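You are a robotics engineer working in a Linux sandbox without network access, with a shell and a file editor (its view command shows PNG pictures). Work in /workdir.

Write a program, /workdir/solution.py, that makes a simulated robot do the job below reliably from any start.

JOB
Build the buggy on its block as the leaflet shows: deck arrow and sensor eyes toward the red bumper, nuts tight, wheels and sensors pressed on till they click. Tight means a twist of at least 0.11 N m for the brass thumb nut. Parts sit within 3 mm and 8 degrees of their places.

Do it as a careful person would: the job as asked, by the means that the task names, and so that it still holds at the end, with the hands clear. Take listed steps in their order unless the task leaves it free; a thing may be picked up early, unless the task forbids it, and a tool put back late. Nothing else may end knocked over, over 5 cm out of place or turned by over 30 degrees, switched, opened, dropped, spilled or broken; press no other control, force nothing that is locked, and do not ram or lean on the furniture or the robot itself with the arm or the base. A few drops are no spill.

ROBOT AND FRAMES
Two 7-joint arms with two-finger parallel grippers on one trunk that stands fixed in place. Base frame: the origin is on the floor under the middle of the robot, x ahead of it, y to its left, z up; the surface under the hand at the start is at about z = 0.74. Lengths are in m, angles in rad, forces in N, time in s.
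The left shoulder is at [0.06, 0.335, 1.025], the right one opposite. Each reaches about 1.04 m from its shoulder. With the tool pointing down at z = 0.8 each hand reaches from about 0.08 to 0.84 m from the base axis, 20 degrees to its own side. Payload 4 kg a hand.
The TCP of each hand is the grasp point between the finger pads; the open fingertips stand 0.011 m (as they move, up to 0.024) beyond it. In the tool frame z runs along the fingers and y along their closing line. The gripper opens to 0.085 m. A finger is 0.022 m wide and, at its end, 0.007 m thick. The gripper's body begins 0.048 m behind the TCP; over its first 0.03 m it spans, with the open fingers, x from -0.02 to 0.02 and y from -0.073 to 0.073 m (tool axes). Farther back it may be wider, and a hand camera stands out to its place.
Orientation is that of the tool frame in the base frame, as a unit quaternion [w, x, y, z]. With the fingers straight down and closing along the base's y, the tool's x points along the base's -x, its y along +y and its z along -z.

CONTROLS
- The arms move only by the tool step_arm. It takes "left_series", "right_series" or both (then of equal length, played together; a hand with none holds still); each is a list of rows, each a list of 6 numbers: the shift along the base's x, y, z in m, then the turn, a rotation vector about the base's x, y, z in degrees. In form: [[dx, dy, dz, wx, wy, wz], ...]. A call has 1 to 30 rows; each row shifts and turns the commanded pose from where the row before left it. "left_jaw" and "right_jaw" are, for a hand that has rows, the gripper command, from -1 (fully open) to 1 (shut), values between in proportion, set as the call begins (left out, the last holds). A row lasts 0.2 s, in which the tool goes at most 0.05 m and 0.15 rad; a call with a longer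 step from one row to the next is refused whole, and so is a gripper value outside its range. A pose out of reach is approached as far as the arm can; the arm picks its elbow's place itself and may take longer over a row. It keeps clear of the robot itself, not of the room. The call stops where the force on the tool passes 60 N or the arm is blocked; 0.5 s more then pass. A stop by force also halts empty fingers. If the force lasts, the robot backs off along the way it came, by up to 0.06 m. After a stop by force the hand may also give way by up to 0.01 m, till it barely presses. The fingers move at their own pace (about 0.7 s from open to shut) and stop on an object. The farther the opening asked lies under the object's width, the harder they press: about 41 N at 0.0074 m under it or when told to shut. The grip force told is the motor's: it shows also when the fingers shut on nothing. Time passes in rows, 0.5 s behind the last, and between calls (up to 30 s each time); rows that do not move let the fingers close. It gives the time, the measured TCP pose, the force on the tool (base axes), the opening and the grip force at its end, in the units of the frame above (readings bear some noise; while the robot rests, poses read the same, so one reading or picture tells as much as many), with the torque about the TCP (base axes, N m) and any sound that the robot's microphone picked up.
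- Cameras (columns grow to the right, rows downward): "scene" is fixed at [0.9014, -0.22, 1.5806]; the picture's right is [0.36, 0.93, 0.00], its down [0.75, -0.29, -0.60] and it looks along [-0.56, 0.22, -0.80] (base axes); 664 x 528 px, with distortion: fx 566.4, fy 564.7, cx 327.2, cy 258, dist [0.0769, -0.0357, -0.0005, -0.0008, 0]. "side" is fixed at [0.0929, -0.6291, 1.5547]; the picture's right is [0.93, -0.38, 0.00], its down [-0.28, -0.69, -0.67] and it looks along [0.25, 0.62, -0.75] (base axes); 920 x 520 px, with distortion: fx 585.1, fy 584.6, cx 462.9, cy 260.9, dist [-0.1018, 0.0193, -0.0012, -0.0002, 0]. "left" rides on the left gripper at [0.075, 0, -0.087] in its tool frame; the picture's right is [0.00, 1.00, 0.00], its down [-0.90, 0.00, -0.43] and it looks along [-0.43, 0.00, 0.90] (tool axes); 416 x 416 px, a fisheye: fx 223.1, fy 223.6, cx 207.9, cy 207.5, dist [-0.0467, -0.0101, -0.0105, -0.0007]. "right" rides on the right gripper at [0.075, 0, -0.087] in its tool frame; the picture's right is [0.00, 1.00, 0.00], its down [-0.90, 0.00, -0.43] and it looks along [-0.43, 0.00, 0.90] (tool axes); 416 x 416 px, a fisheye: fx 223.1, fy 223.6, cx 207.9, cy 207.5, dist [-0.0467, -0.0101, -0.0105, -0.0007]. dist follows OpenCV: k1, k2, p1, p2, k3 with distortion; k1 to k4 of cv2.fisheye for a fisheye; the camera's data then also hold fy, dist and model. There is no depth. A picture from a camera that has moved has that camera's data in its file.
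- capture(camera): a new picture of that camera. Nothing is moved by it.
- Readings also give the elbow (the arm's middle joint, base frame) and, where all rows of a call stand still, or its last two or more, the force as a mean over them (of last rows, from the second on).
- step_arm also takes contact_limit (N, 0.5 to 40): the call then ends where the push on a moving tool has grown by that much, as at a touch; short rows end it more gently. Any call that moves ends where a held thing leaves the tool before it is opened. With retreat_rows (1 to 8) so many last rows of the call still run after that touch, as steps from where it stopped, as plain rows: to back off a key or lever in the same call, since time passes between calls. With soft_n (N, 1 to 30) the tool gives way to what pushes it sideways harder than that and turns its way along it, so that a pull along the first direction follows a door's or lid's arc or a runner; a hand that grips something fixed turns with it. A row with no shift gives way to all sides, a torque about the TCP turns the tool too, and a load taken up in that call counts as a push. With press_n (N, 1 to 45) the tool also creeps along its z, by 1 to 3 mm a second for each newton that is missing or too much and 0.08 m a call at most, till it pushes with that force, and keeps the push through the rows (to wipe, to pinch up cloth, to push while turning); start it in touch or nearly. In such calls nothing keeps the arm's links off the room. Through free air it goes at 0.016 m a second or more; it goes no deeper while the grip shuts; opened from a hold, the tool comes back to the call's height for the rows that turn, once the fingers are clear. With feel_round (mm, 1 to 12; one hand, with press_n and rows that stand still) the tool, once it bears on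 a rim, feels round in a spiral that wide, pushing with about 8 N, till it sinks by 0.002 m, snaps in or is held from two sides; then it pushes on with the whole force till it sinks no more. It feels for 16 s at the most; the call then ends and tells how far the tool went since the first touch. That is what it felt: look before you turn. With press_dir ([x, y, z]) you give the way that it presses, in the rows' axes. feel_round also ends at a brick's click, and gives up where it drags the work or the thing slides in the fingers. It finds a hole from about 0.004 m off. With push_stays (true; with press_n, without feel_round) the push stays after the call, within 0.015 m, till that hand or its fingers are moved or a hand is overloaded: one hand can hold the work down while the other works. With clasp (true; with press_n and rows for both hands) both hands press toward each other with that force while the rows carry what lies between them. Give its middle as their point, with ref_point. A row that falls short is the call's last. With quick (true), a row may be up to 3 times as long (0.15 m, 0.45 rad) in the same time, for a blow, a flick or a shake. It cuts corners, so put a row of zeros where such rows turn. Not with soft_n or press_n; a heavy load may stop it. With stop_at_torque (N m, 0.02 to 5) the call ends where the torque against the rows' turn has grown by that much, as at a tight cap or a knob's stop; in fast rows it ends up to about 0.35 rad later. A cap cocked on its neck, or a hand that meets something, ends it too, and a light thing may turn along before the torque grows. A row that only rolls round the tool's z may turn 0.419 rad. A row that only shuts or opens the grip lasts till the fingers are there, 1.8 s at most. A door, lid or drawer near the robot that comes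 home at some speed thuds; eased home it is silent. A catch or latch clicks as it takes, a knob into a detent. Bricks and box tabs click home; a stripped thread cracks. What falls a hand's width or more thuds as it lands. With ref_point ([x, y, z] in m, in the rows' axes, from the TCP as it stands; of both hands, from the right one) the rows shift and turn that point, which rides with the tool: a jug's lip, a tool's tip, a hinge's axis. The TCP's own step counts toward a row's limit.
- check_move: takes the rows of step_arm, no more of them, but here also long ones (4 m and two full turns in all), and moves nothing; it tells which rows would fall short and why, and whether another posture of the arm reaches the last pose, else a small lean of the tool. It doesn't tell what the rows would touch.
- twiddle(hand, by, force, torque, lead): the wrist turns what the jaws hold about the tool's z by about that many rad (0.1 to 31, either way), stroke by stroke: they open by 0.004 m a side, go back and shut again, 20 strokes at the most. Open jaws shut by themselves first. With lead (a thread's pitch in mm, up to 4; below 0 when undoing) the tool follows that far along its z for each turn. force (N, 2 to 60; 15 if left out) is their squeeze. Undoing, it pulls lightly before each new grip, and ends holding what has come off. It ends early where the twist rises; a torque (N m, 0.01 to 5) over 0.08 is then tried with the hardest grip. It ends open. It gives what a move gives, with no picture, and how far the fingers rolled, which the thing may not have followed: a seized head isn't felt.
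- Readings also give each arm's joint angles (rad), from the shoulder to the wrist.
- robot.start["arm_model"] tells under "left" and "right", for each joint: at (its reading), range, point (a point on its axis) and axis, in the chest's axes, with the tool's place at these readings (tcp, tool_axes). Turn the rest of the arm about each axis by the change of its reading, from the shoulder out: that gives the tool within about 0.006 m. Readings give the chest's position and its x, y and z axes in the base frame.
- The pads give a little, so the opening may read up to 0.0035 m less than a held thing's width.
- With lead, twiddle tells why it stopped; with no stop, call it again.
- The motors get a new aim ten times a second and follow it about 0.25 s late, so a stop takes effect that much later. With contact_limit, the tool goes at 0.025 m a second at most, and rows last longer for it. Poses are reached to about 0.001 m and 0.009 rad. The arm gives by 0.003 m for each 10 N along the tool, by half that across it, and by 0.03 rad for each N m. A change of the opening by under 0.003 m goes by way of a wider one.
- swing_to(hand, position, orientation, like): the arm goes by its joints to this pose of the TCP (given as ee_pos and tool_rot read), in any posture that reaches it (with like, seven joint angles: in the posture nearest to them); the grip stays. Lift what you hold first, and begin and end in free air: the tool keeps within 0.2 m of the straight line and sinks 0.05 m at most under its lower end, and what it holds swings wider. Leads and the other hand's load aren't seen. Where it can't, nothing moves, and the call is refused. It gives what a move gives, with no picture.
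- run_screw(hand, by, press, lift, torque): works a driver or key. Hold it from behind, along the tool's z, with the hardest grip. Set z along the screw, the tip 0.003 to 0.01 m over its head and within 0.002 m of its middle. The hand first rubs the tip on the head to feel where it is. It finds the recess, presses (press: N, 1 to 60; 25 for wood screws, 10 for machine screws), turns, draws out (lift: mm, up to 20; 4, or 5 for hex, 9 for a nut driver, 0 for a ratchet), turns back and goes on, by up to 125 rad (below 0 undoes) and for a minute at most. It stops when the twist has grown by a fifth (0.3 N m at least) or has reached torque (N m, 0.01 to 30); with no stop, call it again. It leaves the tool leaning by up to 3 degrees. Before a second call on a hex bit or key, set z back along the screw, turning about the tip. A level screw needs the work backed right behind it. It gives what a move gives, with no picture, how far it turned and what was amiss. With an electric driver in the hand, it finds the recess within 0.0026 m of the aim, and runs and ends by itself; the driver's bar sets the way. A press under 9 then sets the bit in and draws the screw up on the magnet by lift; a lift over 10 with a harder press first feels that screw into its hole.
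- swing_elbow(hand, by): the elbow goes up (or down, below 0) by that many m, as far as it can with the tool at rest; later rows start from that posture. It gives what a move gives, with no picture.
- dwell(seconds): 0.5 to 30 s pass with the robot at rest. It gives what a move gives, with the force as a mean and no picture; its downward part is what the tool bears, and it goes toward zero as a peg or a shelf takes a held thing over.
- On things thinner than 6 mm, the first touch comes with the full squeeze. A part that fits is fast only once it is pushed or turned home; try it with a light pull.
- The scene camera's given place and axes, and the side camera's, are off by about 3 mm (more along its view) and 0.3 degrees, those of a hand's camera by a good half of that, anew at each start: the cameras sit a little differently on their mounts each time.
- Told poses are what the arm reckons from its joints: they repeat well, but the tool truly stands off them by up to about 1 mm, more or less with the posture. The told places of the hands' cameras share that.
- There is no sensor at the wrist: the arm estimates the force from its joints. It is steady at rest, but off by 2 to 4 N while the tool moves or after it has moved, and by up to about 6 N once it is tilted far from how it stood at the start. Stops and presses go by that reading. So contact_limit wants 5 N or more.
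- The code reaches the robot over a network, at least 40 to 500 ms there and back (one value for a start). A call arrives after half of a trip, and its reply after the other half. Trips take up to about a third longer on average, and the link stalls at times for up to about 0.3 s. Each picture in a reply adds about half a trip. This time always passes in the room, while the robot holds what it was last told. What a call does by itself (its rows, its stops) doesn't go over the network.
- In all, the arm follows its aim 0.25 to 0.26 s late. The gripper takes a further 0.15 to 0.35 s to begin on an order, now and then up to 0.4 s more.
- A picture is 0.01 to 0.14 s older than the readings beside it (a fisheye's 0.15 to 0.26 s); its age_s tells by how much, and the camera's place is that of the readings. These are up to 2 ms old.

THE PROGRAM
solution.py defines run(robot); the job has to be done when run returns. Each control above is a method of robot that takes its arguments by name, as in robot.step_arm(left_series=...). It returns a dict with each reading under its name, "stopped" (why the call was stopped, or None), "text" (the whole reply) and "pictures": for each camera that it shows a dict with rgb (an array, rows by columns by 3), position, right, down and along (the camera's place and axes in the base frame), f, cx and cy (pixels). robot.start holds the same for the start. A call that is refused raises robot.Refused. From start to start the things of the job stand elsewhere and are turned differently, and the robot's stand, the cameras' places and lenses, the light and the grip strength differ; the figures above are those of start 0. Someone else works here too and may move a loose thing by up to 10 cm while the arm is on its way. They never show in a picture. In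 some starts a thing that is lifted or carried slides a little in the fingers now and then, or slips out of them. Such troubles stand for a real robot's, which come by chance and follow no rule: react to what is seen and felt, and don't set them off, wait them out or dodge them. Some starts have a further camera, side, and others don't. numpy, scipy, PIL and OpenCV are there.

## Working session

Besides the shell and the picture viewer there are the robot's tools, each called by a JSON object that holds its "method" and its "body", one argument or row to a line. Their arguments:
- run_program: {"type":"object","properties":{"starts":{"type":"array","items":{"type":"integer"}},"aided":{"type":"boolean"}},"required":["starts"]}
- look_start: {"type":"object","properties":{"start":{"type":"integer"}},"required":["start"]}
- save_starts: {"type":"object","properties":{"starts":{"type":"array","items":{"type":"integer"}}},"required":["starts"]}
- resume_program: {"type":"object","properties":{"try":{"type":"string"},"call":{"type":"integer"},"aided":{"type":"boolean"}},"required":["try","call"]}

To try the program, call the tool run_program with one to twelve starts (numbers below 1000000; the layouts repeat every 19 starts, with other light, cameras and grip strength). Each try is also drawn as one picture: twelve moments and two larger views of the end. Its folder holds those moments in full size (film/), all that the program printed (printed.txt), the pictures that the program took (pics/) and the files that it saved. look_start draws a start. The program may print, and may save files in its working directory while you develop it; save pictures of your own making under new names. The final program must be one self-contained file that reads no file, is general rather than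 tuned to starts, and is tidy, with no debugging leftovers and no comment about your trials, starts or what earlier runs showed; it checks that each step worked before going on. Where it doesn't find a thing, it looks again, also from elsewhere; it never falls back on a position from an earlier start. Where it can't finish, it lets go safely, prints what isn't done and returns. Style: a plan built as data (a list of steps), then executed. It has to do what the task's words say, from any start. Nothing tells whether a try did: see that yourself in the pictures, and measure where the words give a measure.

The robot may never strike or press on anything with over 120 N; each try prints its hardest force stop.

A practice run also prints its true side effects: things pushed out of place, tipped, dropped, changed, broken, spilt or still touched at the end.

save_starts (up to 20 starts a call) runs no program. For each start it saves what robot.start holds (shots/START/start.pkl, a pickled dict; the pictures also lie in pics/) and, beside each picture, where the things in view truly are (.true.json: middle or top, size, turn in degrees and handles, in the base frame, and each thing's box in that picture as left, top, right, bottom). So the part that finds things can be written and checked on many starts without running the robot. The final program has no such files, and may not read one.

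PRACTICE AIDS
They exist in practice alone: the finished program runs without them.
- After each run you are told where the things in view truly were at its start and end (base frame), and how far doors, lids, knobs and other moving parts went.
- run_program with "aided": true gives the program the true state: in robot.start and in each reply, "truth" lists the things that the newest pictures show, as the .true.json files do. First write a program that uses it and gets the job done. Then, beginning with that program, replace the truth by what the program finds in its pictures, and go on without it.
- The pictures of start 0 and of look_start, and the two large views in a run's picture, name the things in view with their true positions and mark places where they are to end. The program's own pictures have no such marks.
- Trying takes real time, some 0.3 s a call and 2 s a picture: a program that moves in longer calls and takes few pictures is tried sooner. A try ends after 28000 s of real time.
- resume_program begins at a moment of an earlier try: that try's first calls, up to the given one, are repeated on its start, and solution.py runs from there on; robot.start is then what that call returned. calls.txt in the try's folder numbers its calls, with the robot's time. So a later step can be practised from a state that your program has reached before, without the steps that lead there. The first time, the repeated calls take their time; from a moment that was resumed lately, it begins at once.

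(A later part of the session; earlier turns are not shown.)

{"method": "run_program", "body": {
  "starts": [57,58,61,71,62,69,64,70],
  "aided": true
}}

```text
start 57: the program ran to its end; ended at 2215 s after 771 calls; force stops 0; side effects: none; picture: runs/022_start57/film.png
truly, at the start (base frame, m): purple drive battery middle [0.343, 0.095, 0.757], turned -138.0 degrees; yellow gear motor middle [0.361, 0.21, 0.759], turned 90.0 degrees; white deck spacer middle [0.279, -0.005, 0.759], turned 147.0 degrees; yellow gear motor middle [0.428, 0.21, 0.759], turned 90.0 degrees; white deck spacer middle [0.231, -0.103, 0.759], turned 84.0 degrees; yellow gear motor middle [0.361, 0.315, 0.759], turned -90.0 degrees; white deck spacer middle [0.508, -0.073, 0.759], turned 5.0 degrees; yellow gear motor middle [0.428, 0.315, 0.759], turned -90.0 degrees; white deck spacer middle [0.402, 0.155, 0.759], turned -139.0 degrees; orange buggy deck middle [0.39, -0.202, 0.776], turned -90.0 degrees; white-rimmed road wheel middle [0.511, 0.217, 0.778], turned -90.0 degrees; white-rimmed road wheel middle [0.511, 0.312, 0.778], turned -90.0 degrees; white-rimmed road wheel middle [0.512, -0.153, 0.778], turned -90.0 degrees; white-rimmed road wheel middle [0.512, -0.248, 0.778], turned -90.0 degrees; brass thumb nut middle [0.597, -0.123, 0.745], turned 77.0 degrees; brass thumb nut middle [0.244, -0.305, 0.753], turned 5.0 degrees
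truly, at the end (base frame, m): purple drive battery middle [0.43, 0.032, 0.784], turned -90.0 degrees; yellow gear motor middle [0.382, -0.008, 0.786], turned 90.0 degrees; white deck spacer middle [0.393, -0.052, 0.786], turned 166.0 degrees; yellow gear motor middle [0.477, -0.008, 0.786], turned 90.0 degrees; white deck spacer middle [0.394, 0.119, 0.786], turned 68.0 degrees; yellow gear motor middle [0.383, 0.073, 0.786], turned -90.0 degrees; white deck spacer middle [0.465, -0.053, 0.786], turned -39.0 degrees; yellow gear motor middle [0.478, 0.072, 0.786], turned -90.0 degrees; white deck spacer middle [0.466, 0.119, 0.786], turned 174.0 degrees; orange buggy deck middle [0.43, 0.033, 0.812], turned -90.0 degrees; white-rimmed road wheel middle [0.511, 0.217, 0.778], turned -90.0 degrees; white-rimmed road wheel middle [0.511, 0.312, 0.778], turned -90.0 degrees; white-rimmed road wheel middle [0.512, -0.153, 0.778], turned -90.0 degrees; white-rimmed road wheel middle [0.512, -0.248, 0.778], turned -90.0 degrees; brass thumb nut middle [0.393, -0.053, 0.806], turned 34.0 degrees; brass thumb nut middle [0.395, 0.119, 0.807], turned 119.0 degrees
mode flip 0
rear right motor: the motor isn't where it was
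tightening the front left nut: the nut doesn't catch its thread this way up
front right nut: the nut slipped out of the fingers
rear left nut: the nut slipped out of the fingers
rear right nut: the nut slipped out of the fingers
out of real time
calls 772 t 2215 cpu 346

start 58: the program ran to its end; ended at 2551 s after 1054 calls; force stops 0; side effects: none; picture: runs/022_start58/film.png
truly, at the start (base frame, m): purple drive battery middle [0.343, 0.265, 0.757], turned 12.0 degrees; yellow gear motor middle [0.461, 0.16, 0.759], turned 90.0 degrees; white deck spacer middle [0.702, 0.095, 0.751], turned -22.0 degrees; yellow gear motor middle [0.528, 0.16, 0.759], turned 90.0 degrees; white deck spacer middle [0.536, 0.348, 0.751], turned 76.0 degrees; yellow gear motor middle [0.461, 0.265, 0.759], turned -90.0 degrees; white deck spacer middle [0.651, 0.079, 0.759], turned -32.0 degrees; yellow gear motor middle [0.528, 0.265, 0.759], turned -90.0 degrees; white deck spacer middle [0.312, 0.009, 0.751], turned -28.0 degrees; orange buggy deck middle [0.49, -0.252, 0.776], turned -90.0 degrees; white-rimmed road wheel middle [0.611, 0.167, 0.778], turned -90.0 degrees; white-rimmed road wheel middle [0.611, 0.262, 0.778], turned -90.0 degrees; white-rimmed road wheel middle [0.612, -0.203, 0.778], turned -90.0 degrees; white-rimmed road wheel middle [0.612, -0.298, 0.778], turned -90.0 degrees; brass thumb nut middle [0.349, 0.186, 0.753], turned 153.0 degrees; brass thumb nut middle [0.447, -0.029, 0.753], turned -84.0 degrees
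truly, at the end (base frame, m): purple drive battery middle [0.538, -0.021, 0.784], turned -90.0 degrees; yellow gear motor middle [0.491, -0.062, 0.786], turned 89.0 degrees; white deck spacer middle [0.574, 0.065, 0.786], turned -82.0 degrees; yellow gear motor middle [0.585, -0.062, 0.786], turned 89.0 degrees; white deck spacer middle [0.502, 0.065, 0.786], turned -156.0 degrees; yellow gear motor middle [0.49, 0.019, 0.786], turned -90.0 degrees; white deck spacer middle [0.574, -0.107, 0.786], turned -101.0 degrees; yellow gear motor middle [0.586, 0.019, 0.786], turned -89.0 degrees; white deck spacer middle [0.502, -0.107, 0.786], turned -151.0 degrees; orange buggy deck middle [0.538, -0.021, 0.812], turned -90.0 degrees; white-rimmed road wheel middle [0.612, 0.166, 0.778], turned -90.0 degrees; white-rimmed road wheel middle [0.611, 0.261, 0.778], turned -90.0 degrees; white-rimmed road wheel middle [0.612, -0.204, 0.778], turned -90.0 degrees; white-rimmed road wheel middle [0.612, -0.299, 0.778], turned -90.0 degrees; brass thumb nut middle [0.502, 0.065, 0.806], turned 163.0 degrees; brass thumb nut middle [0.502, -0.107, 0.811], turned -83.0 degrees
mode flip 1
front right spacer: the spacer slipped out of the fingers
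rear right spacer: the spacer slipped out of the fingers
tightening the front left nut: the nut doesn't catch its thread this way up
front right nut: the nut slipped out of the fingers
front right nut: the front right nut doesn't go into its place
front right nut: the front right nut doesn't go into its place
front right nut: the front right nut doesn't go into its place
front right nut: the front right nut doesn't go into its place
front right nut: the front right nut doesn't go into its place
SKIP front right nut
rear left nut: the nut slipped out of the fingers
rear right nut: the nut slipped out of the fingers
out of real time
calls 1055 t 2551 cpu 319

start 61: the program ran to its end; ended at 2275 s after 746 calls; force stops 0; side effects: none; picture: runs/022_start61/film.png
truly, at the start (base frame, m): purple drive battery middle [0.357, 0.275, 0.757], turned 103.0 degrees; yellow gear motor middle [0.461, 0.16, 0.759], turned 90.0 degrees; white deck spacer middle [0.297, 0.005, 0.751], turned -66.0 degrees; yellow gear motor middle [0.529, 0.16, 0.759], turned 90.0 degrees; white deck spacer middle [0.358, -0.031, 0.759], turned 93.0 degrees; yellow gear motor middle [0.461, 0.265, 0.759], turned -90.0 degrees; white deck spacer middle [0.337, -0.221, 0.759], turned 123.0 degrees; yellow gear motor middle [0.529, 0.265, 0.759], turned -90.0 degrees; white deck spacer middle [0.357, 0.108, 0.759], turned -3.0 degrees; orange buggy deck middle [0.49, -0.252, 0.776], turned -90.0 degrees; white-rimmed road wheel middle [0.612, 0.166, 0.778], turned -90.0 degrees; white-rimmed road wheel middle [0.612, 0.261, 0.778], turned -90.0 degrees; white-rimmed road wheel middle [0.612, -0.204, 0.778], turned -90.0 degrees; white-rimmed road wheel middle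 [0.612, -0.299, 0.778], turned -90.0 degrees; brass thumb nut middle [0.297, 0.179, 0.745], turned 65.0 degrees; brass thumb nut middle [0.567, 0.13, 0.753], turned 15.0 degrees
truly, at the end (base frame, m): purple drive battery middle [0.532, -0.02, 0.784], turned -91.0 degrees; yellow gear motor middle [0.484, -0.06, 0.786], turned 89.0 degrees; white deck spacer middle [0.499, 0.067, 0.786], turned -97.0 degrees; yellow gear motor middle [0.579, -0.062, 0.786], turned 89.0 degrees; white deck spacer middle [0.567, -0.107, 0.786], turned 137.0 degrees; yellow gear motor middle [0.485, 0.021, 0.786], turned -91.0 degrees; white deck spacer middle [0.495, -0.105, 0.786], turned -178.0 degrees; yellow gear motor middle [0.581, 0.019, 0.786], turned -91.0 degrees; white deck spacer middle [0.57, 0.065, 0.786], turned -64.0 degrees; orange buggy deck middle [0.532, -0.02, 0.812], turned -91.0 degrees; white-rimmed road wheel middle [0.611, 0.166, 0.778], turned -90.0 degrees; white-rimmed road wheel middle [0.611, 0.261, 0.778], turned -90.0 degrees; white-rimmed road wheel middle [0.611, -0.204, 0.778], turned -90.0 degrees; white-rimmed road wheel middle [0.611, -0.299, 0.778], turned -90.0 degrees; brass thumb nut middle [0.566, -0.107, 0.806], turned -141.0 degrees; brass thumb nut middle [0.57, 0.065, 0.806], turned 1.0 degrees
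mode flip 3
tightening the front left nut: the nut doesn't catch its thread this way up
front right nut: the nut slipped out of the fingers
rear left nut: the nut slipped out of the fingers
rear right nut: the nut slipped out of the fingers
out of real time
calls 747 t 2275 cpu 234

start 71: the program ran to its end; ended at 2223 s after 970 calls; force stops 0; side effects: none; picture: runs/022_start71/film.png
truly, at the start (base frame, m): purple drive battery middle [0.37, 0.184, 0.757], turned 61.0 degrees; yellow gear motor middle [0.461, 0.06, 0.759], turned 90.0 degrees; white deck spacer middle [0.643, -0.116, 0.759], turned -149.0 degrees; yellow gear motor middle [0.529, 0.06, 0.759], turned 90.0 degrees; white deck spacer middle [0.568, 0.03, 0.759], turned 128.0 degrees; yellow gear motor middle [0.461, 0.165, 0.759], turned -90.0 degrees; white deck spacer middle [0.375, -0.045, 0.759], turned 159.0 degrees; yellow gear motor middle [0.529, 0.165, 0.759], turned -90.0 degrees; white deck spacer middle [0.313, -0.304, 0.746], turned -90.0 degrees; orange buggy deck middle [0.49, -0.352, 0.776], turned -90.0 degrees; white-rimmed road wheel middle [0.612, 0.066, 0.778], turned -90.0 degrees; white-rimmed road wheel middle [0.612, 0.161, 0.778], turned -90.0 degrees; white-rimmed road wheel middle [0.612, -0.304, 0.778], turned -90.0 degrees; white-rimmed road wheel middle [0.612, -0.399, 0.778], turned -90.0 degrees; brass thumb nut middle [0.326, -0.409, 0.753], turned 105.0 degrees; brass thumb nut middle [0.316, -0.093, 0.748], turned 65.0 degrees
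truly, at the end (base frame, m): purple drive battery middle [0.537, -0.117, 0.784], turned -88.0 degrees; yellow gear motor middle [0.49, -0.157, 0.786], turned 92.0 degrees; white deck spacer middle [0.576, -0.2, 0.786], turned -66.0 degrees; yellow gear motor middle [0.586, -0.154, 0.786], turned 93.0 degrees; white deck spacer middle [0.57, -0.029, 0.786], turned -164.0 degrees; yellow gear motor middle [0.488, -0.078, 0.786], turned -87.0 degrees; white deck spacer middle [0.504, -0.203, 0.786], turned -106.0 degrees; yellow gear motor middle [0.583, -0.075, 0.786], turned -88.0 degrees; white deck spacer middle [0.498, -0.031, 0.786], turned -81.0 degrees; orange buggy deck middle [0.538, -0.116, 0.812], turned -88.0 degrees; white-rimmed road wheel middle [0.692, 0.081, 0.77], turned -61.0 degrees; white-rimmed road wheel middle [0.612, 0.161, 0.778], turned -90.0 degrees; white-rimmed road wheel middle [0.607, -0.175, 0.786], turned 92.0 degrees; white-rimmed road wheel middle [0.471, -0.18, 0.786], turned -88.0 degrees; brass thumb nut middle [0.57, -0.029, 0.806], turned 126.0 degrees; brass thumb nut middle [0.576, -0.201, 0.806], turned 159.0 degrees
mode at (316, -93)
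rear left motor: the motor isn't where it was
front right spacer: the spacer slipped out of the fingers
front right nut: the nut isn't where it was
front right nut: the nut slipped out of the fingers
rear left nut: the nut slipped out of the fingers
rear right nut: the nut slipped out of the fingers
rear left wheel: the wheel slipped out of the fingers
rear left wheel: the rear left wheel doesn't go into its place
out of real time
calls 971 t 2223 cpu 290

start 62: the program ran to its end; ended at 1774 s after 837 calls; force stops 0; side effects: none; picture: runs/022_start62/film.png
truly, at the start (base frame, m): purple drive battery middle [0.41, 0.335, 0.749], turned -83.0 degrees; yellow gear motor middle [0.461, 0.11, 0.759], turned 90.0 degrees; white deck spacer middle [0.445, -0.007, 0.759], turned 6.0 degrees; yellow gear motor middle [0.528, 0.11, 0.759], turned 90.0 degrees; white deck spacer middle [0.313, -0.173, 0.746], turned 87.0 degrees; yellow gear motor middle [0.461, 0.215, 0.759], turned -90.0 degrees; white deck spacer middle [0.313, -0.025, 0.751], turned 60.0 degrees; yellow gear motor middle [0.528, 0.215, 0.759], turned -90.0 degrees; white deck spacer middle [0.42, 0.096, 0.759], turned -165.0 degrees; orange buggy deck middle [0.49, -0.302, 0.776], turned -90.0 degrees; white-rimmed road wheel middle [0.611, 0.117, 0.778], turned -90.0 degrees; white-rimmed road wheel middle [0.611, 0.212, 0.778], turned -90.0 degrees; white-rimmed road wheel middle [0.612, -0.253, 0.778], turned -90.0 degrees; white-rimmed road wheel middle [0.612, -0.348, 0.778], turned -90.0 degrees; brass thumb nut middle [0.368, -0.242, 0.753], turned 65.0 degrees; brass thumb nut middle [0.362, -0.351, 0.753], turned 1.0 degrees
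truly, at the end (base frame, m): purple drive battery middle [0.534, -0.071, 0.784], turned -90.0 degrees; yellow gear motor middle [0.486, -0.11, 0.786], turned 89.0 degrees; white deck spacer middle [0.569, -0.157, 0.786], turned 54.0 degrees; yellow gear motor middle [0.581, -0.111, 0.786], turned 90.0 degrees; white deck spacer middle [0.498, 0.015, 0.786], turned -158.0 degrees; yellow gear motor middle [0.486, -0.031, 0.786], turned -90.0 degrees; white deck spacer middle [0.498, -0.156, 0.786], turned 119.0 degrees; yellow gear motor middle [0.581, -0.031, 0.786], turned -90.0 degrees; white deck spacer middle [0.57, 0.015, 0.786], turned -112.0 degrees; orange buggy deck middle [0.534, -0.071, 0.812], turned -90.0 degrees; white-rimmed road wheel middle [0.601, -0.01, 0.786], turned 90.0 degrees; white-rimmed road wheel middle [0.466, -0.009, 0.786], turned -13.0 degrees; white-rimmed road wheel middle [0.601, -0.132, 0.786], turned 89.0 degrees; white-rimmed road wheel middle [0.465, -0.132, 0.786], turned -91.0 degrees; brass thumb nut middle [0.57, 0.015, 0.806], turned 90.0 degrees; brass thumb nut middle [0.569, -0.157, 0.806], turned 2.0 degrees
mode at (362, -350)
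front right nut: the nut slipped out of the fingers
rear left nut: the nut slipped out of the fingers
rear right nut: the nut slipped out of the fingers
calls 837 t 1774 cpu 195

start 69: the program ran to its end; ended at 1946 s after 992 calls; force stops 0; side effects: none; picture: runs/022_start69/film.png
truly, at the start (base frame, m): purple drive battery middle [0.271, -0.031, 0.757], turned -87.0 degrees; yellow gear motor middle [0.411, 0.059, 0.759], turned 90.0 degrees; white deck spacer middle [0.304, 0.229, 0.751], turned -163.0 degrees; yellow gear motor middle [0.479, 0.059, 0.759], turned 90.0 degrees; white deck spacer middle [0.379, -0.047, 0.759], turned -26.0 degrees; yellow gear motor middle [0.411, 0.165, 0.759], turned -90.0 degrees; white deck spacer middle [0.529, 0.145, 0.759], turned -14.0 degrees; yellow gear motor middle [0.479, 0.165, 0.759], turned -90.0 degrees; white deck spacer middle [0.286, -0.441, 0.759], turned -57.0 degrees; orange buggy deck middle [0.44, -0.352, 0.776], turned -90.0 degrees; white-rimmed road wheel middle [0.562, 0.066, 0.778], turned -90.0 degrees; white-rimmed road wheel middle [0.562, 0.161, 0.778], turned -90.0 degrees; white-rimmed road wheel middle [0.562, -0.304, 0.778], turned -90.0 degrees; white-rimmed road wheel middle [0.562, -0.399, 0.778], turned -90.0 degrees; brass thumb nut middle [0.288, -0.287, 0.753], turned 98.0 degrees; brass thumb nut middle [0.372, -0.14, 0.753], turned -81.0 degrees
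truly, at the end (base frame, m): purple drive battery middle [0.486, -0.121, 0.784], turned -90.0 degrees; yellow gear motor middle [0.438, -0.16, 0.786], turned 90.0 degrees; white deck spacer middle [0.45, -0.034, 0.786], turned -159.0 degrees; yellow gear motor middle [0.534, -0.16, 0.786], turned 91.0 degrees; white deck spacer middle [0.523, -0.206, 0.786], turned 22.0 degrees; yellow gear motor middle [0.438, -0.08, 0.786], turned -89.0 degrees; white deck spacer middle [0.522, -0.034, 0.786], turned -80.0 degrees; yellow gear motor middle [0.533, -0.08, 0.786], turned -90.0 degrees; white deck spacer middle [0.451, -0.206, 0.786], turned 64.0 degrees; orange buggy deck middle [0.486, -0.12, 0.812], turned -90.0 degrees; white-rimmed road wheel middle [0.553, -0.059, 0.786], turned -89.0 degrees; white-rimmed road wheel middle [0.418, -0.059, 0.786], turned -89.0 degrees; white-rimmed road wheel middle [0.554, -0.181, 0.786], turned 90.0 degrees; white-rimmed road wheel middle [0.418, -0.182, 0.786], turned -90.0 degrees; brass thumb nut middle [0.45, -0.034, 0.806], turned 119.0 degrees; brass thumb nut middle [0.522, -0.034, 0.806], turned -19.0 degrees
mode side None
rear right motor: the motor slipped out of the fingers
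front right nut: the nut slipped out of the fingers
rear left nut: the nut slipped out of the fingers
rear right nut: the nut slipped out of the fingers
calls 992 t 1946 cpu 159

start 64: the program ran to its end; ended at 1536 s after 890 calls; force stops 0; side effects: none; picture: runs/022_start64/film.png
truly, at the start (base frame, m): purple drive battery middle [0.262, 0.21, 0.755], turned 83.0 degrees; yellow gear motor middle [0.412, 0.16, 0.759], turned 90.0 degrees; white deck spacer middle [0.289, -0.1, 0.759], turned 56.0 degrees; yellow gear motor middle [0.479, 0.16, 0.759], turned 90.0 degrees; white deck spacer middle [0.398, 0.09, 0.759], turned 65.0 degrees; yellow gear motor middle [0.412, 0.265, 0.759], turned -90.0 degrees; white deck spacer middle [0.395, 0.319, 0.759], turned 64.0 degrees; yellow gear motor middle [0.479, 0.265, 0.759], turned -90.0 degrees; white deck spacer middle [0.395, -0.064, 0.759], turned 17.0 degrees; orange buggy deck middle [0.44, -0.252, 0.776], turned -90.0 degrees; white-rimmed road wheel middle [0.562, 0.166, 0.778], turned -90.0 degrees; white-rimmed road wheel middle [0.562, 0.261, 0.778], turned -90.0 degrees; white-rimmed road wheel middle [0.562, -0.204, 0.778], turned -90.0 degrees; white-rimmed road wheel middle [0.562, -0.299, 0.778], turned -90.0 degrees; brass thumb nut middle [0.247, -0.147, 0.745], turned 31.0 degrees; brass thumb nut middle [0.596, -0.036, 0.753], turned -22.0 degrees
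truly, at the end (base frame, m): purple drive battery middle [0.487, -0.02, 0.784], turned -90.0 degrees; yellow gear motor middle [0.439, -0.061, 0.786], turned 90.0 degrees; white deck spacer middle [0.45, -0.106, 0.786], turned 103.0 degrees; yellow gear motor middle [0.534, -0.06, 0.786], turned 90.0 degrees; white deck spacer middle [0.523, 0.066, 0.786], turned 114.0 degrees; yellow gear motor middle [0.438, 0.02, 0.786], turned -90.0 degrees; white deck spacer middle [0.451, 0.066, 0.786], turned -25.0 degrees; yellow gear motor middle [0.534, 0.021, 0.786], turned -90.0 degrees; white deck spacer middle [0.523, -0.106, 0.786], turned 80.0 degrees; orange buggy deck middle [0.486, -0.021, 0.812], turned -90.0 degrees; white-rimmed road wheel middle [0.554, 0.042, 0.786], turned 89.0 degrees; white-rimmed road wheel middle [0.418, 0.042, 0.786], turned -90.0 degrees; white-rimmed road wheel middle [0.554, -0.081, 0.786], turned 89.0 degrees; white-rimmed road wheel middle [0.419, -0.082, 0.786], turned -90.0 degrees; brass thumb nut middle [0.247, -0.147, 0.745], turned 31.0 degrees; brass thumb nut middle [0.597, -0.036, 0.753], turned -22.0 degrees
mode drop [2, 21, 23, 24, 26, 27]
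front left motor: the motor slipped out of the fingers
front left wheel: the wheel slipped out of the fingers
rear left wheel: the wheel slipped out of the fingers
rear right wheel: the wheel slipped out of the fingers
rear right wheel: the rear right wheel doesn't go into its place
sonar: the sonar slipped out of the fingers
scanner: the scanner slipped out of the fingers
calls 890 t 1536 cpu 296

start 70: the program ran to its end; ended at 1469 s after 790 calls; force stops 0; side effects: none; picture: runs/022_start70/film.png
truly, at the start (base frame, m): purple drive battery middle [0.291, 0.235, 0.755], turned -83.0 degrees; yellow gear motor middle [0.411, 0.06, 0.759], turned 90.0 degrees; white deck spacer middle [0.297, -0.303, 0.759], turned -147.0 degrees; yellow gear motor middle [0.478, 0.06, 0.759], turned 90.0 degrees; white deck spacer middle [0.353, 0.216, 0.759], turned -89.0 degrees; yellow gear motor middle [0.411, 0.165, 0.759], turned -90.0 degrees; white deck spacer middle [0.349, -0.062, 0.759], turned -84.0 degrees; yellow gear motor middle [0.478, 0.165, 0.759], turned -90.0 degrees; white deck spacer middle [0.279, -0.184, 0.759], turned 143.0 degrees; orange buggy deck middle [0.44, -0.352, 0.776], turned -90.0 degrees; white-rimmed road wheel middle [0.561, 0.067, 0.778], turned -90.0 degrees; white-rimmed road wheel middle [0.561, 0.162, 0.778], turned -90.0 degrees; white-rimmed road wheel middle [0.562, -0.303, 0.778], turned -90.0 degrees; white-rimmed road wheel middle [0.562, -0.398, 0.778], turned -90.0 degrees; brass thumb nut middle [0.248, 0.168, 0.745], turned -46.0 degrees; brass thumb nut middle [0.262, -0.023, 0.745], turned 72.0 degrees
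truly, at the end (base frame, m): purple drive battery middle [0.485, -0.12, 0.784], turned -90.0 degrees; yellow gear motor middle [0.436, -0.16, 0.786], turned 90.0 degrees; white deck spacer middle [0.449, -0.034, 0.786], turned -86.0 degrees; yellow gear motor middle [0.532, -0.16, 0.786], turned 90.0 degrees; white deck spacer middle [0.521, -0.034, 0.786], turned 20.0 degrees; yellow gear motor middle [0.436, -0.08, 0.786], turned -90.0 degrees; white deck spacer middle [0.521, -0.206, 0.786], turned 7.0 degrees; yellow gear motor middle [0.532, -0.08, 0.786], turned -90.0 degrees; white deck spacer middle [0.449, -0.206, 0.786], turned -154.0 degrees; orange buggy deck middle [0.484, -0.12, 0.812], turned -90.0 degrees; white-rimmed road wheel middle [0.416, -0.058, 0.786], turned -87.0 degrees; white-rimmed road wheel middle [0.552, -0.059, 0.786], turned 90.0 degrees; white-rimmed road wheel middle [0.552, -0.181, 0.786], turned 89.0 degrees; white-rimmed road wheel middle [0.416, -0.181, 0.786], turned -90.0 degrees; brass thumb nut middle [0.248, 0.168, 0.745], turned -46.0 degrees; brass thumb nut middle [0.262, -0.023, 0.745], turned 72.0 degrees
mode drop [1, 7, 22, 23, 24, 26, 27]
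battery: the battery slipped out of the fingers
front right spacer: the spacer slipped out of the fingers
front right wheel: the wheel slipped out of the fingers
rear left wheel: the wheel slipped out of the fingers
rear right wheel: the wheel slipped out of the fingers
sonar: the sonar slipped out of the fingers
scanner: the scanner slipped out of the fingers
calls 790 t 1469 cpu 208
```

```bash
cd /workdir && for s in 57 58 61; do echo == $s; grep -E '^(!!|DONE)' runs/022_start$s/detail.txt | cut -c1-170 | tail -n +13; done; cat seg.sh
```

```text
== 57
DONE check before the deck goes on t596 wall1052 
DONE deck t649 wall1119 TRUE e buggy deck [435.  30. 812.] off [0.2 0.6 9.6] yaw -90.0 tilt 0
!! nuts ['(466.4 -274.6 753.4) yaw -90.1 tilt 0.0', '(477.3 -352.0 745.4) yaw -90.1 tilt 0.0', '(243.8 -305.1 753.4) yaw -90.1 tilt 0.0', '(596.3 -123.3 745.4) yaw -90.1 
DONE front left nut t881 wall1532 TRUE ss thumb nut [ 597. -123.  745.] off [125.8 -67.5 -62.4] yaw 77.0 tilt 0
!! tightening the front left nut: the nut doesn't catch its thread this way up
DONE front left nut t1468 wall2864 TRUE ss thumb nut [ 597. -123.  745.] off [129.2 -68.7 -62.4] yaw 77.0 tilt 0
DONE tightening the front left nut t1512 wall2939 
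!! INJECT drop nut 1 10 [ 595.9 -122.7  807.1]
!! front right nut: the nut slipped out of the fingers
DONE front right nut t1584 wall3032 TRUE ss thumb nut [395. -54. 810.] off [-0.4 -0.1  2.6] yaw -104.0 tilt 0
DONE tightening the front right nut t1752 wall3428 
!! INJECT drop nut 12 15 [469.5 117.1 864.5]
!! rear left nut: the nut slipped out of the fingers
DONE rear left nut t1789 wall3476 TRUE ss thumb nut [394. -54. 806.] off [ -75.5 -171.3   -1.4] yaw 33.0 tilt 0
DONE tightening the rear left nut t2000 wall4199 
!! INJECT drop nut 14 17 [395.2 119.3 864.1]
!! rear right nut: the nut slipped out of the fingers
DONE rear right nut t2071 wall4315 TRUE ss thumb nut [397. 119. 811.] off [0.9 0.6 3.6] yaw 27.0 tilt 0
!! out of real time
== 58
DONE rear right spacer t684 wall1052 TRUE  deck spacer [499.  65. 786.] off [ 0.6  0.4 -0.9] yaw -157.0 tilt 180
DONE check before the deck goes on t701 wall1081 
DONE deck t747 wall1149 TRUE e buggy deck [535. -21. 812.] off [ 0.  -0.1  9.6] yaw -90.0 tilt 0
!! nuts ['(397.0 8.1 753.4) yaw -90.0 tilt 0.0', '(620.7 32.2 753.4) yaw -90.0 tilt 0.0', '(348.9 186.0 753.4) yaw -90.0 tilt 0.0', '(447.1 -28.9 753.4) yaw -90.0 tilt 0.
DONE front left nut t998 wall1576 TRUE ss thumb nut [447. -29. 753.] off [-125.4   78.4  -54.4] yaw -84.0 tilt 0
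!! tightening the front left nut: the nut doesn't catch its thread this way up
DONE front left nut t1558 wall2863 TRUE ss thumb nut [447. -29. 753.] off [-126.3   77.8  -54.4] yaw -84.0 tilt 0
DONE tightening the front left nut t1603 wall2945 
!! INJECT drop nut 5 8 [ 502.1 -107.8  849.5]
!! front right nut: the nut slipped out of the fingers
!! front right nut: the front right nut doesn't go into its place
!! front right nut: the front right nut doesn't go into its place
!! front right nut: the front right nut doesn't go into its place
!! front right nut: the front right nut doesn't go into its place
!! front right nut: the front right nut doesn't go into its place
!! SKIP front right nut
!! INJECT drop nut 1 7 [620.9  32.6 811.8]
!! rear left nut: the nut slipped out of the fingers
DONE rear left nut t2302 wall4064 TRUE ss thumb nut [ 503. -108.  811.] off [ -71.2 -172.6    3.6] yaw -82.0 tilt 0
DONE tightening the rear left nut t2346 wall4178 
!! INJECT drop nut 6 10 [472.7  88.8 848.6]
!! rear right nut: the nut slipped out of the fingers
DONE rear right nut t2509 wall4539 TRUE ss thumb nut [503.  65. 806.] off [ 0.8 -0.3 -1.4] yaw 81.0 tilt 0
!! out of real time
== 61
DONE deck t655 wall981 TRUE e buggy deck [536. -19. 812.] off [0.1 0.4 9.6] yaw -90.0 tilt 0
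!! nuts ['(296.5 178.3 745.5) yaw -90.1 tilt 0.0', '(566.6 129.6 753.5) yaw -90.1 tilt 0.0', '(396.2 -394.3 745.5) yaw -90.1 tilt 0.0', '(450.4 -90.0 753.5) yaw -90.1 til
DONE front left nut t899 wall1428 TRUE ss thumb nut [ 572. -105.  806.] off [ 0.4  1.  -1.4] yaw -171.0 tilt 180
!! tightening the front left nut: the nut doesn't catch its thread this way up
DONE front left nut t1476 wall2662 TRUE ss thumb nut [ 572. -106.  806.] off [-0.3 -0.  -1.4] yaw 138.0 tilt 0
DONE tightening the front left nut t1519 wall2766 
!! INJECT drop nut 2 7 [451.8 -89.8 850.2]
!! front right nut: the nut slipped out of the fingers
DONE front right nut t1594 wall2867 TRUE ss thumb nut [ 571. -106.  806.] off [72.1 -1.8 -1.4] yaw -142.0 tilt 0
DONE tightening the front right nut t1808 wall3433 
!! INJECT drop nut 3 8 [568.7 108.8 850.7]
!! rear left nut: the nut slipped out of the fingers
DONE rear left nut t1892 wall3540 TRUE ss thumb nut [574.  67. 810.] off [ 0.4 -0.2  2.6] yaw -150.0 tilt 0
DONE tightening the rear left nut t2058 wall4080 
!! INJECT drop nut 9 16 [463.3 -99.6 849.6]
!! rear right nut: the nut slipped out of the fingers
DONE rear right nut t2231 wall4461 TRUE ss thumb nut [570.  65. 806.] off [71.8 -1.1 -1.4] yaw 1.0 tilt 0
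!! out of real time
#!/bin/bash
# seg.sh RUN START from to [skip]
awk "/$3/{p=1} p{print} /$4/{if(p&&c++>=${5:-0})exit}" runs/$(printf %03d $1)_start$2/detail.txt | sed -E 's/STOP stopped in row ([0-9]+) \([a-z]+ hand\): the force on the tool changed[^|]*/TOUCH\1 /; s/step_ //' | cut -c1-${W:-170}
```

```bash
cd /workdir && W=190 ./seg.sh 22 58 'INJECT drop nut 5 8' 'go into its place' | grep -v '^  #.* look\|STATE' | head -90
```

```text
!! INJECT drop nut 5 8 [ 502.1 -107.8  849.5]
  #632 t1618 r n1 jaw=0.48 -> [ 502.2 -107.6  871.1] w22.3 F[-1.2 -0.9  1.6]  
  #633 t1619 r n2  -> [ 502.2 -107.6  871.1] w22.3 F[-1.2 -0.8  1.7]  
  #634 t1621 r n1 jaw=1.0 -> [ 502.2 -107.6  871.1] w0.0 F[-0.6 -0.8  1.3]  
!! front right nut: the nut slipped out of the fingers
  #636 t1624 r n7 jaw=-1.0 -> [536.7 -21.  895.2] w85.3 F[-0.8 -2.3  0.8]  
    ? track 0.40 808
 buggy True [0.3 0.2 0. ] mm [ 0.   0.  -0.3] deg (537.5 -21.0 775.4) yaw -90.0 tilt 0.0 0.2s
STEP 14 front right nut
  #639 t1629 r n19 jaw=-1.0 -> [489.  -96.  854.8] w85.3 F[ 0.4 -0.4 -0.1]  
  #642 t1636 r n23 jaw=-1.0 -> [ 517.7 -101.7  854.5] w85.3 F[-1.7 -1.4  1.4]  
  #645 t1642 r n23 jaw=-1.0 -> [ 498.7 -124.5  854.7] w85.3 F[-0.7 -0.5  1.2]  
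    ? track 0.32 2938
 buggy True [-0.4  0.3  0. ] mm [ 0.   0.  -0.2] deg (537.1 -20.7 775.4) yaw -90.3 tilt 0.0 0.7s
    ? in place? front right nut [-0.4 -0.6 -1.2] mm [0.1 0.  0. ] deg 0.00
  #648 t1645 r n5 jaw=-1.0 -> [ 492.8 -158.8  889. ] w85.3 F[1.1 0.3 0.9]  
  #651 t1651 r n23 jaw=-1.0 -> [549.6 -90.2 889.3] w85.3 F[-1.4 -3.3  1.1]  
  #654 t1657 r n23 jaw=-1.0 -> [462.6 -75.  889.4] w85.3 F[ 0.  -1.5  1.6]  
 candidates nut 1 5.0s
    ? nut (500.4 -106.8 810.1) yaw 123.3 tilt 90.0 0.29
  #657 t1665 r n5 jaw=-1.0 -> [486.6 -96.1 857. ] w85.3 F[ 0.6 -1.2  0.3]  
  #660 t1671 r n23 jaw=-1.0 -> [ 517.6 -101.4  856.5] w85.3 F[-0.9 -1.2  1.4]  
  #663 t1677 r n23 jaw=-1.0 -> [ 498.5 -124.7  856.9] w85.3 F[-0.4 -0.4  0.9]  
 scrutinised nut 5.0s
    ? close nut (499.9 -106.6 811.0) yaw 149.4 tilt 159.0 0.36
 plan nut (620.7 32.2 753.4) yaw -90.0 tilt 0.0 0.4s left cost 1.1 grip 0.0 m5 pick [620.7  32.2 774.6] y165 l[0. 0.] place [ 500.7 -106.5  828.6] y135 l[0. 0.]
  #665 t1688 r n18  -> [ 419.8 -539.8 1060. ] w85.3 F[-0.3 -0.7  1.4]  
  #669 t1695 l n19 jaw=0.39 -> [621.5  32.4 818.8] w26.0 F[ 0.7 -1.8  0.5]  
    ? hover nut (621.0 32.7 753.4) yaw -90.0 tilt 0.0 0.71
  #671 t1697 l n1  -> [621.5  32.7 804.4] w26.0 F[ 1.4 -1.  -0.9]  
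  #672 t1699 l n8 limit=8 -> [621.1  32.8 775.2] w26.0 F[ 1.7 -0.7 -0.2]  
  #673 t1701 l n1 jaw=1.0 -> [621.5  32.6 775. ] w15.5 F[ 1.2 -0.6 -1.5]  
  #674 t1702 l n2  -> [621.7  32.6 794.8] w15.5 F[ 1.3 -1.1 -3.7]  
  #676 t1705 l n11  -> [ 500.5 -106.1  859.4] w15.5 F[ 1.6 -1.  -0.9]  
    ? sag 0.00
    ? track 0.41 579
 buggy True [ 0.5 -0.3  0. ] mm [0.  0.  0.1] deg (537.6 -21.0 775.4) yaw -90.1 tilt 0.0 0.2s
  #678 t1708 l n4  -> [ 502.4 -107.2  842. ] w15.5 F[ 2.5 -2.1  1.3]  
  #679 t1708 l n1  -> [ 502.2 -107.3  841.9] w15.5 F[1.  0.9 9.4]  
  #680 t1710 l n8 limit=6 -> [ 502.  -106.9  842.2] w15.5 F[ 1.3 -0.8  1.2] TOUCH4 
  #681 t1711 l n1  -> [ 502.1 -107.3  845.2] w15.5 F[ 1.1 -1.4 -1.9]  
  #682 t1713 l n3  -> [ 500.5 -106.3  858.6] w15.5 F[ 0.9 -2.9 -1.8]  
    ? sag 0.00
    ? track 0.42 572
 buggy True [-0.3  0.   0. ] mm [0. 0. 0.] deg (537.3 -20.9 775.4) yaw -90.1 tilt 0.0 0.2s
  #684 t1715 l n4  -> [ 501.  -108.1  841.9] w15.5 F[ 1.8 -0.1  1.3]  
  #685 t1716 l n1  -> [ 501.1 -108.1  841.8] w15.5 F[-1.1  1.4  7.5]  
  #686 t1718 l n8 limit=6 -> [ 501.2 -108.1  841.9] w15.5 F[ 1.7  0.3 -1. ] TOUCH4 
  #687 t1718 l n1  -> [ 501.1 -107.7  844.5] w15.5 F[ 0.9  0.2 -2.7]  
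  #688 t1720 l n3  -> [ 501.2 -105.8  859.5] w15.5 F[ 0.8 -0.5 -1.8]  
!! front right nut: the front right nut doesn't go into its place
```

```bash
cd /workdir && for s in 71 62 69 64 70; do echo == $s; grep -E '^(!!|DONE)' runs/022_start$s/detail.txt | cut -c1-100 | tail -n +14 | sed 's/ TRUE.*//; s/ wall[0-9]*//' | tr '\n' ';'; echo; done
```

```text
== 71
DONE check before the deck goes on t778 ;DONE deck t825;!! nuts ['(409.5 -316.6 753.5) yaw -90.1 tilt 0.0', '(477.5 -231.4 753.5) yaw -90.1 tilt 0.0', '(325;DONE front left nut t974;DONE tightening the front left nut t1017 ;!! front right nut: the nut isn't where it was;!! INJECT drop nut 5 9 [ 496.1 -212.9  849.8];!! front right nut: the nut slipped out of the fingers;DONE front right nut t1245;DONE tightening the front right nut t1286 ;!! INJECT drop nut 3 16 [ 326.4 -409.9  865.5];!! rear left nut: the nut slipped out of the fingers;DONE rear left nut t1452;DONE tightening the rear left nut t1496 ;!! INJECT drop nut 1 8 [481.1  70.1 811.7];!! rear right nut: the nut slipped out of the fingers;DONE rear right nut t1747;DONE tightening the rear right nut t1790 ;DONE setting the buggy straight for its wheels t1812 ;DONE front left wheel t1867;DONE front right wheel t1916;!! rear left wheel: the wheel slipped out of the fingers;DONE rear left wheel t1982;!! rear left wheel: the rear left wheel doesn't go into its place;!! out of real time;
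== 62
!! nuts ['(634.2 -149.0 753.4) yaw -90.0 tilt 0.0', '(367.7 -241.1 753.4) yaw -90.0 tilt 0.0', '(427;DONE front left nut t710;DONE tightening the front left nut t882 ;!! INJECT drop nut 1 9 [ 634.4 -148.6  811.3];!! front right nut: the nut slipped out of the fingers;DONE front right nut t1014;DONE tightening the front right nut t1046 ;!! INJECT drop nut 2 14 [ 367.8 -240.7  834.6];!! rear left nut: the nut slipped out of the fingers;DONE rear left nut t1189;DONE tightening the rear left nut t1232 ;!! INJECT drop nut 1 16 [ 427.5 -450.   807.4];!! rear right nut: the nut slipped out of the fingers;DONE rear right nut t1367;DONE tightening the rear right nut t1409 ;DONE setting the buggy straight for its wheels t1426 ;DONE front left wheel t1475;DONE front right wheel t1520;DONE rear left wheel t1540;DONE rear left wheel t1589;DONE rear right wheel t1650;DONE setting the buggy straight for its sensors t1677 ;DONE sonar t1709 ;DONE scanner t1737 ;DONE setting the buggy straight on its block t1737 ;DONE last check t1755 ;
== 69
DONE deck t746;!! nuts ['(371.8 -140.2 753.4) yaw -90.1 tilt 0.0', '(287.8 -286.8 753.4) yaw -90.1 tilt 0.0', '(502;DONE front left nut t909;DONE tightening the front left nut t951 ;!! INJECT drop nut 4 8 [ 423.9 -185.3  849.7];!! front right nut: the nut slipped out of the fingers;DONE front right nut t1099;DONE tightening the front right nut t1133 ;!! INJECT drop nut 1 14 [ 287.1 -287.1  803.7];!! rear left nut: the nut slipped out of the fingers;DONE rear left nut t1362;DONE tightening the rear left nut t1406 ;!! INJECT drop nut 5 12 [ 358.8 -179.8  850.1];!! rear right nut: the nut slipped out of the fingers;DONE rear right nut t1543;DONE tightening the rear right nut t1587 ;DONE setting the buggy straight for its wheels t1604 ;DONE front left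 wheel t1656;DONE front right wheel t1702;DONE rear left wheel t1756;DONE rear right wheel t1776;DONE rear right wheel t1840;DONE setting the buggy straight for its sensors t1840 ;DONE sonar t1870 ;DONE scanner t1911 ;DONE setting the buggy straight on its block t1911 ;DONE last check t1929 ;
== 64
DONE check before the deck goes on t623 ;DONE deck t674;DONE setting the buggy straight for its wheels t674 ;!! INJECT drop wheel 12 32 [ 568.8 -150.1  849. ];!! front left wheel: the wheel slipped out of the fingers;DONE front left wheel t787;DONE front right wheel t826;!! INJECT drop wheel 19 32 [571.8  78.1 847.7];!! rear left wheel: the wheel slipped out of the fingers;DONE rear left wheel t963;!! INJECT drop wheel 5 13 [493.2 168.6 862.1];!! rear right wheel: the wheel slipped out of the fingers;!! rear right wheel: the rear right wheel doesn't go into its place;DONE rear right wheel t1147;DONE rear right wheel t1229;DONE setting the buggy straight for its sensors t1244 ;!! INJECT drop sonar 8 25 [451.6 133.3 871.4];!! sonar: the sonar slipped out of the fingers;DONE sonar t1378 ;!! INJECT drop scanner 4 12 [303.1  61.  884.3];!! scanner: the scanner slipped out of the fingers;DONE scanner t1482 ;DONE setting the buggy straight on its block t1482 ;DONE last check t1500 ;
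== 70
DONE rear left spacer t619;DONE rear right spacer t650;DONE check before the deck goes on t667 ;DONE deck t711;DONE setting the buggy straight for its wheels t711 ;DONE front left wheel t786;!! INJECT drop wheel 1 13 [ 562.9 -397.8  829.9];!! front right wheel: the wheel slipped out of the fingers;DONE front right wheel t881;DONE rear left wheel t904;!! rear left wheel: the wheel slipped out of the fingers;DONE rear left wheel t1027;!! INJECT drop wheel 3 10 [463.1  18.5 861.4];!! rear right wheel: the wheel slipped out of the fingers;DONE rear right wheel t1245;DONE setting the buggy straight for its sensors t1266 ;!! INJECT drop sonar 4 21 [ 506.7 -541.2  859. ];!! sonar: the sonar slipped out of the fingers;DONE sonar t1371 ;!! INJECT drop scanner 2 12 [352.4 112.6 851.4];!! scanner: the scanner slipped out of the fingers;DONE scanner t1440 ;DONE setting the buggy straight on its block t1440 ;DONE last check t1459 ;
```

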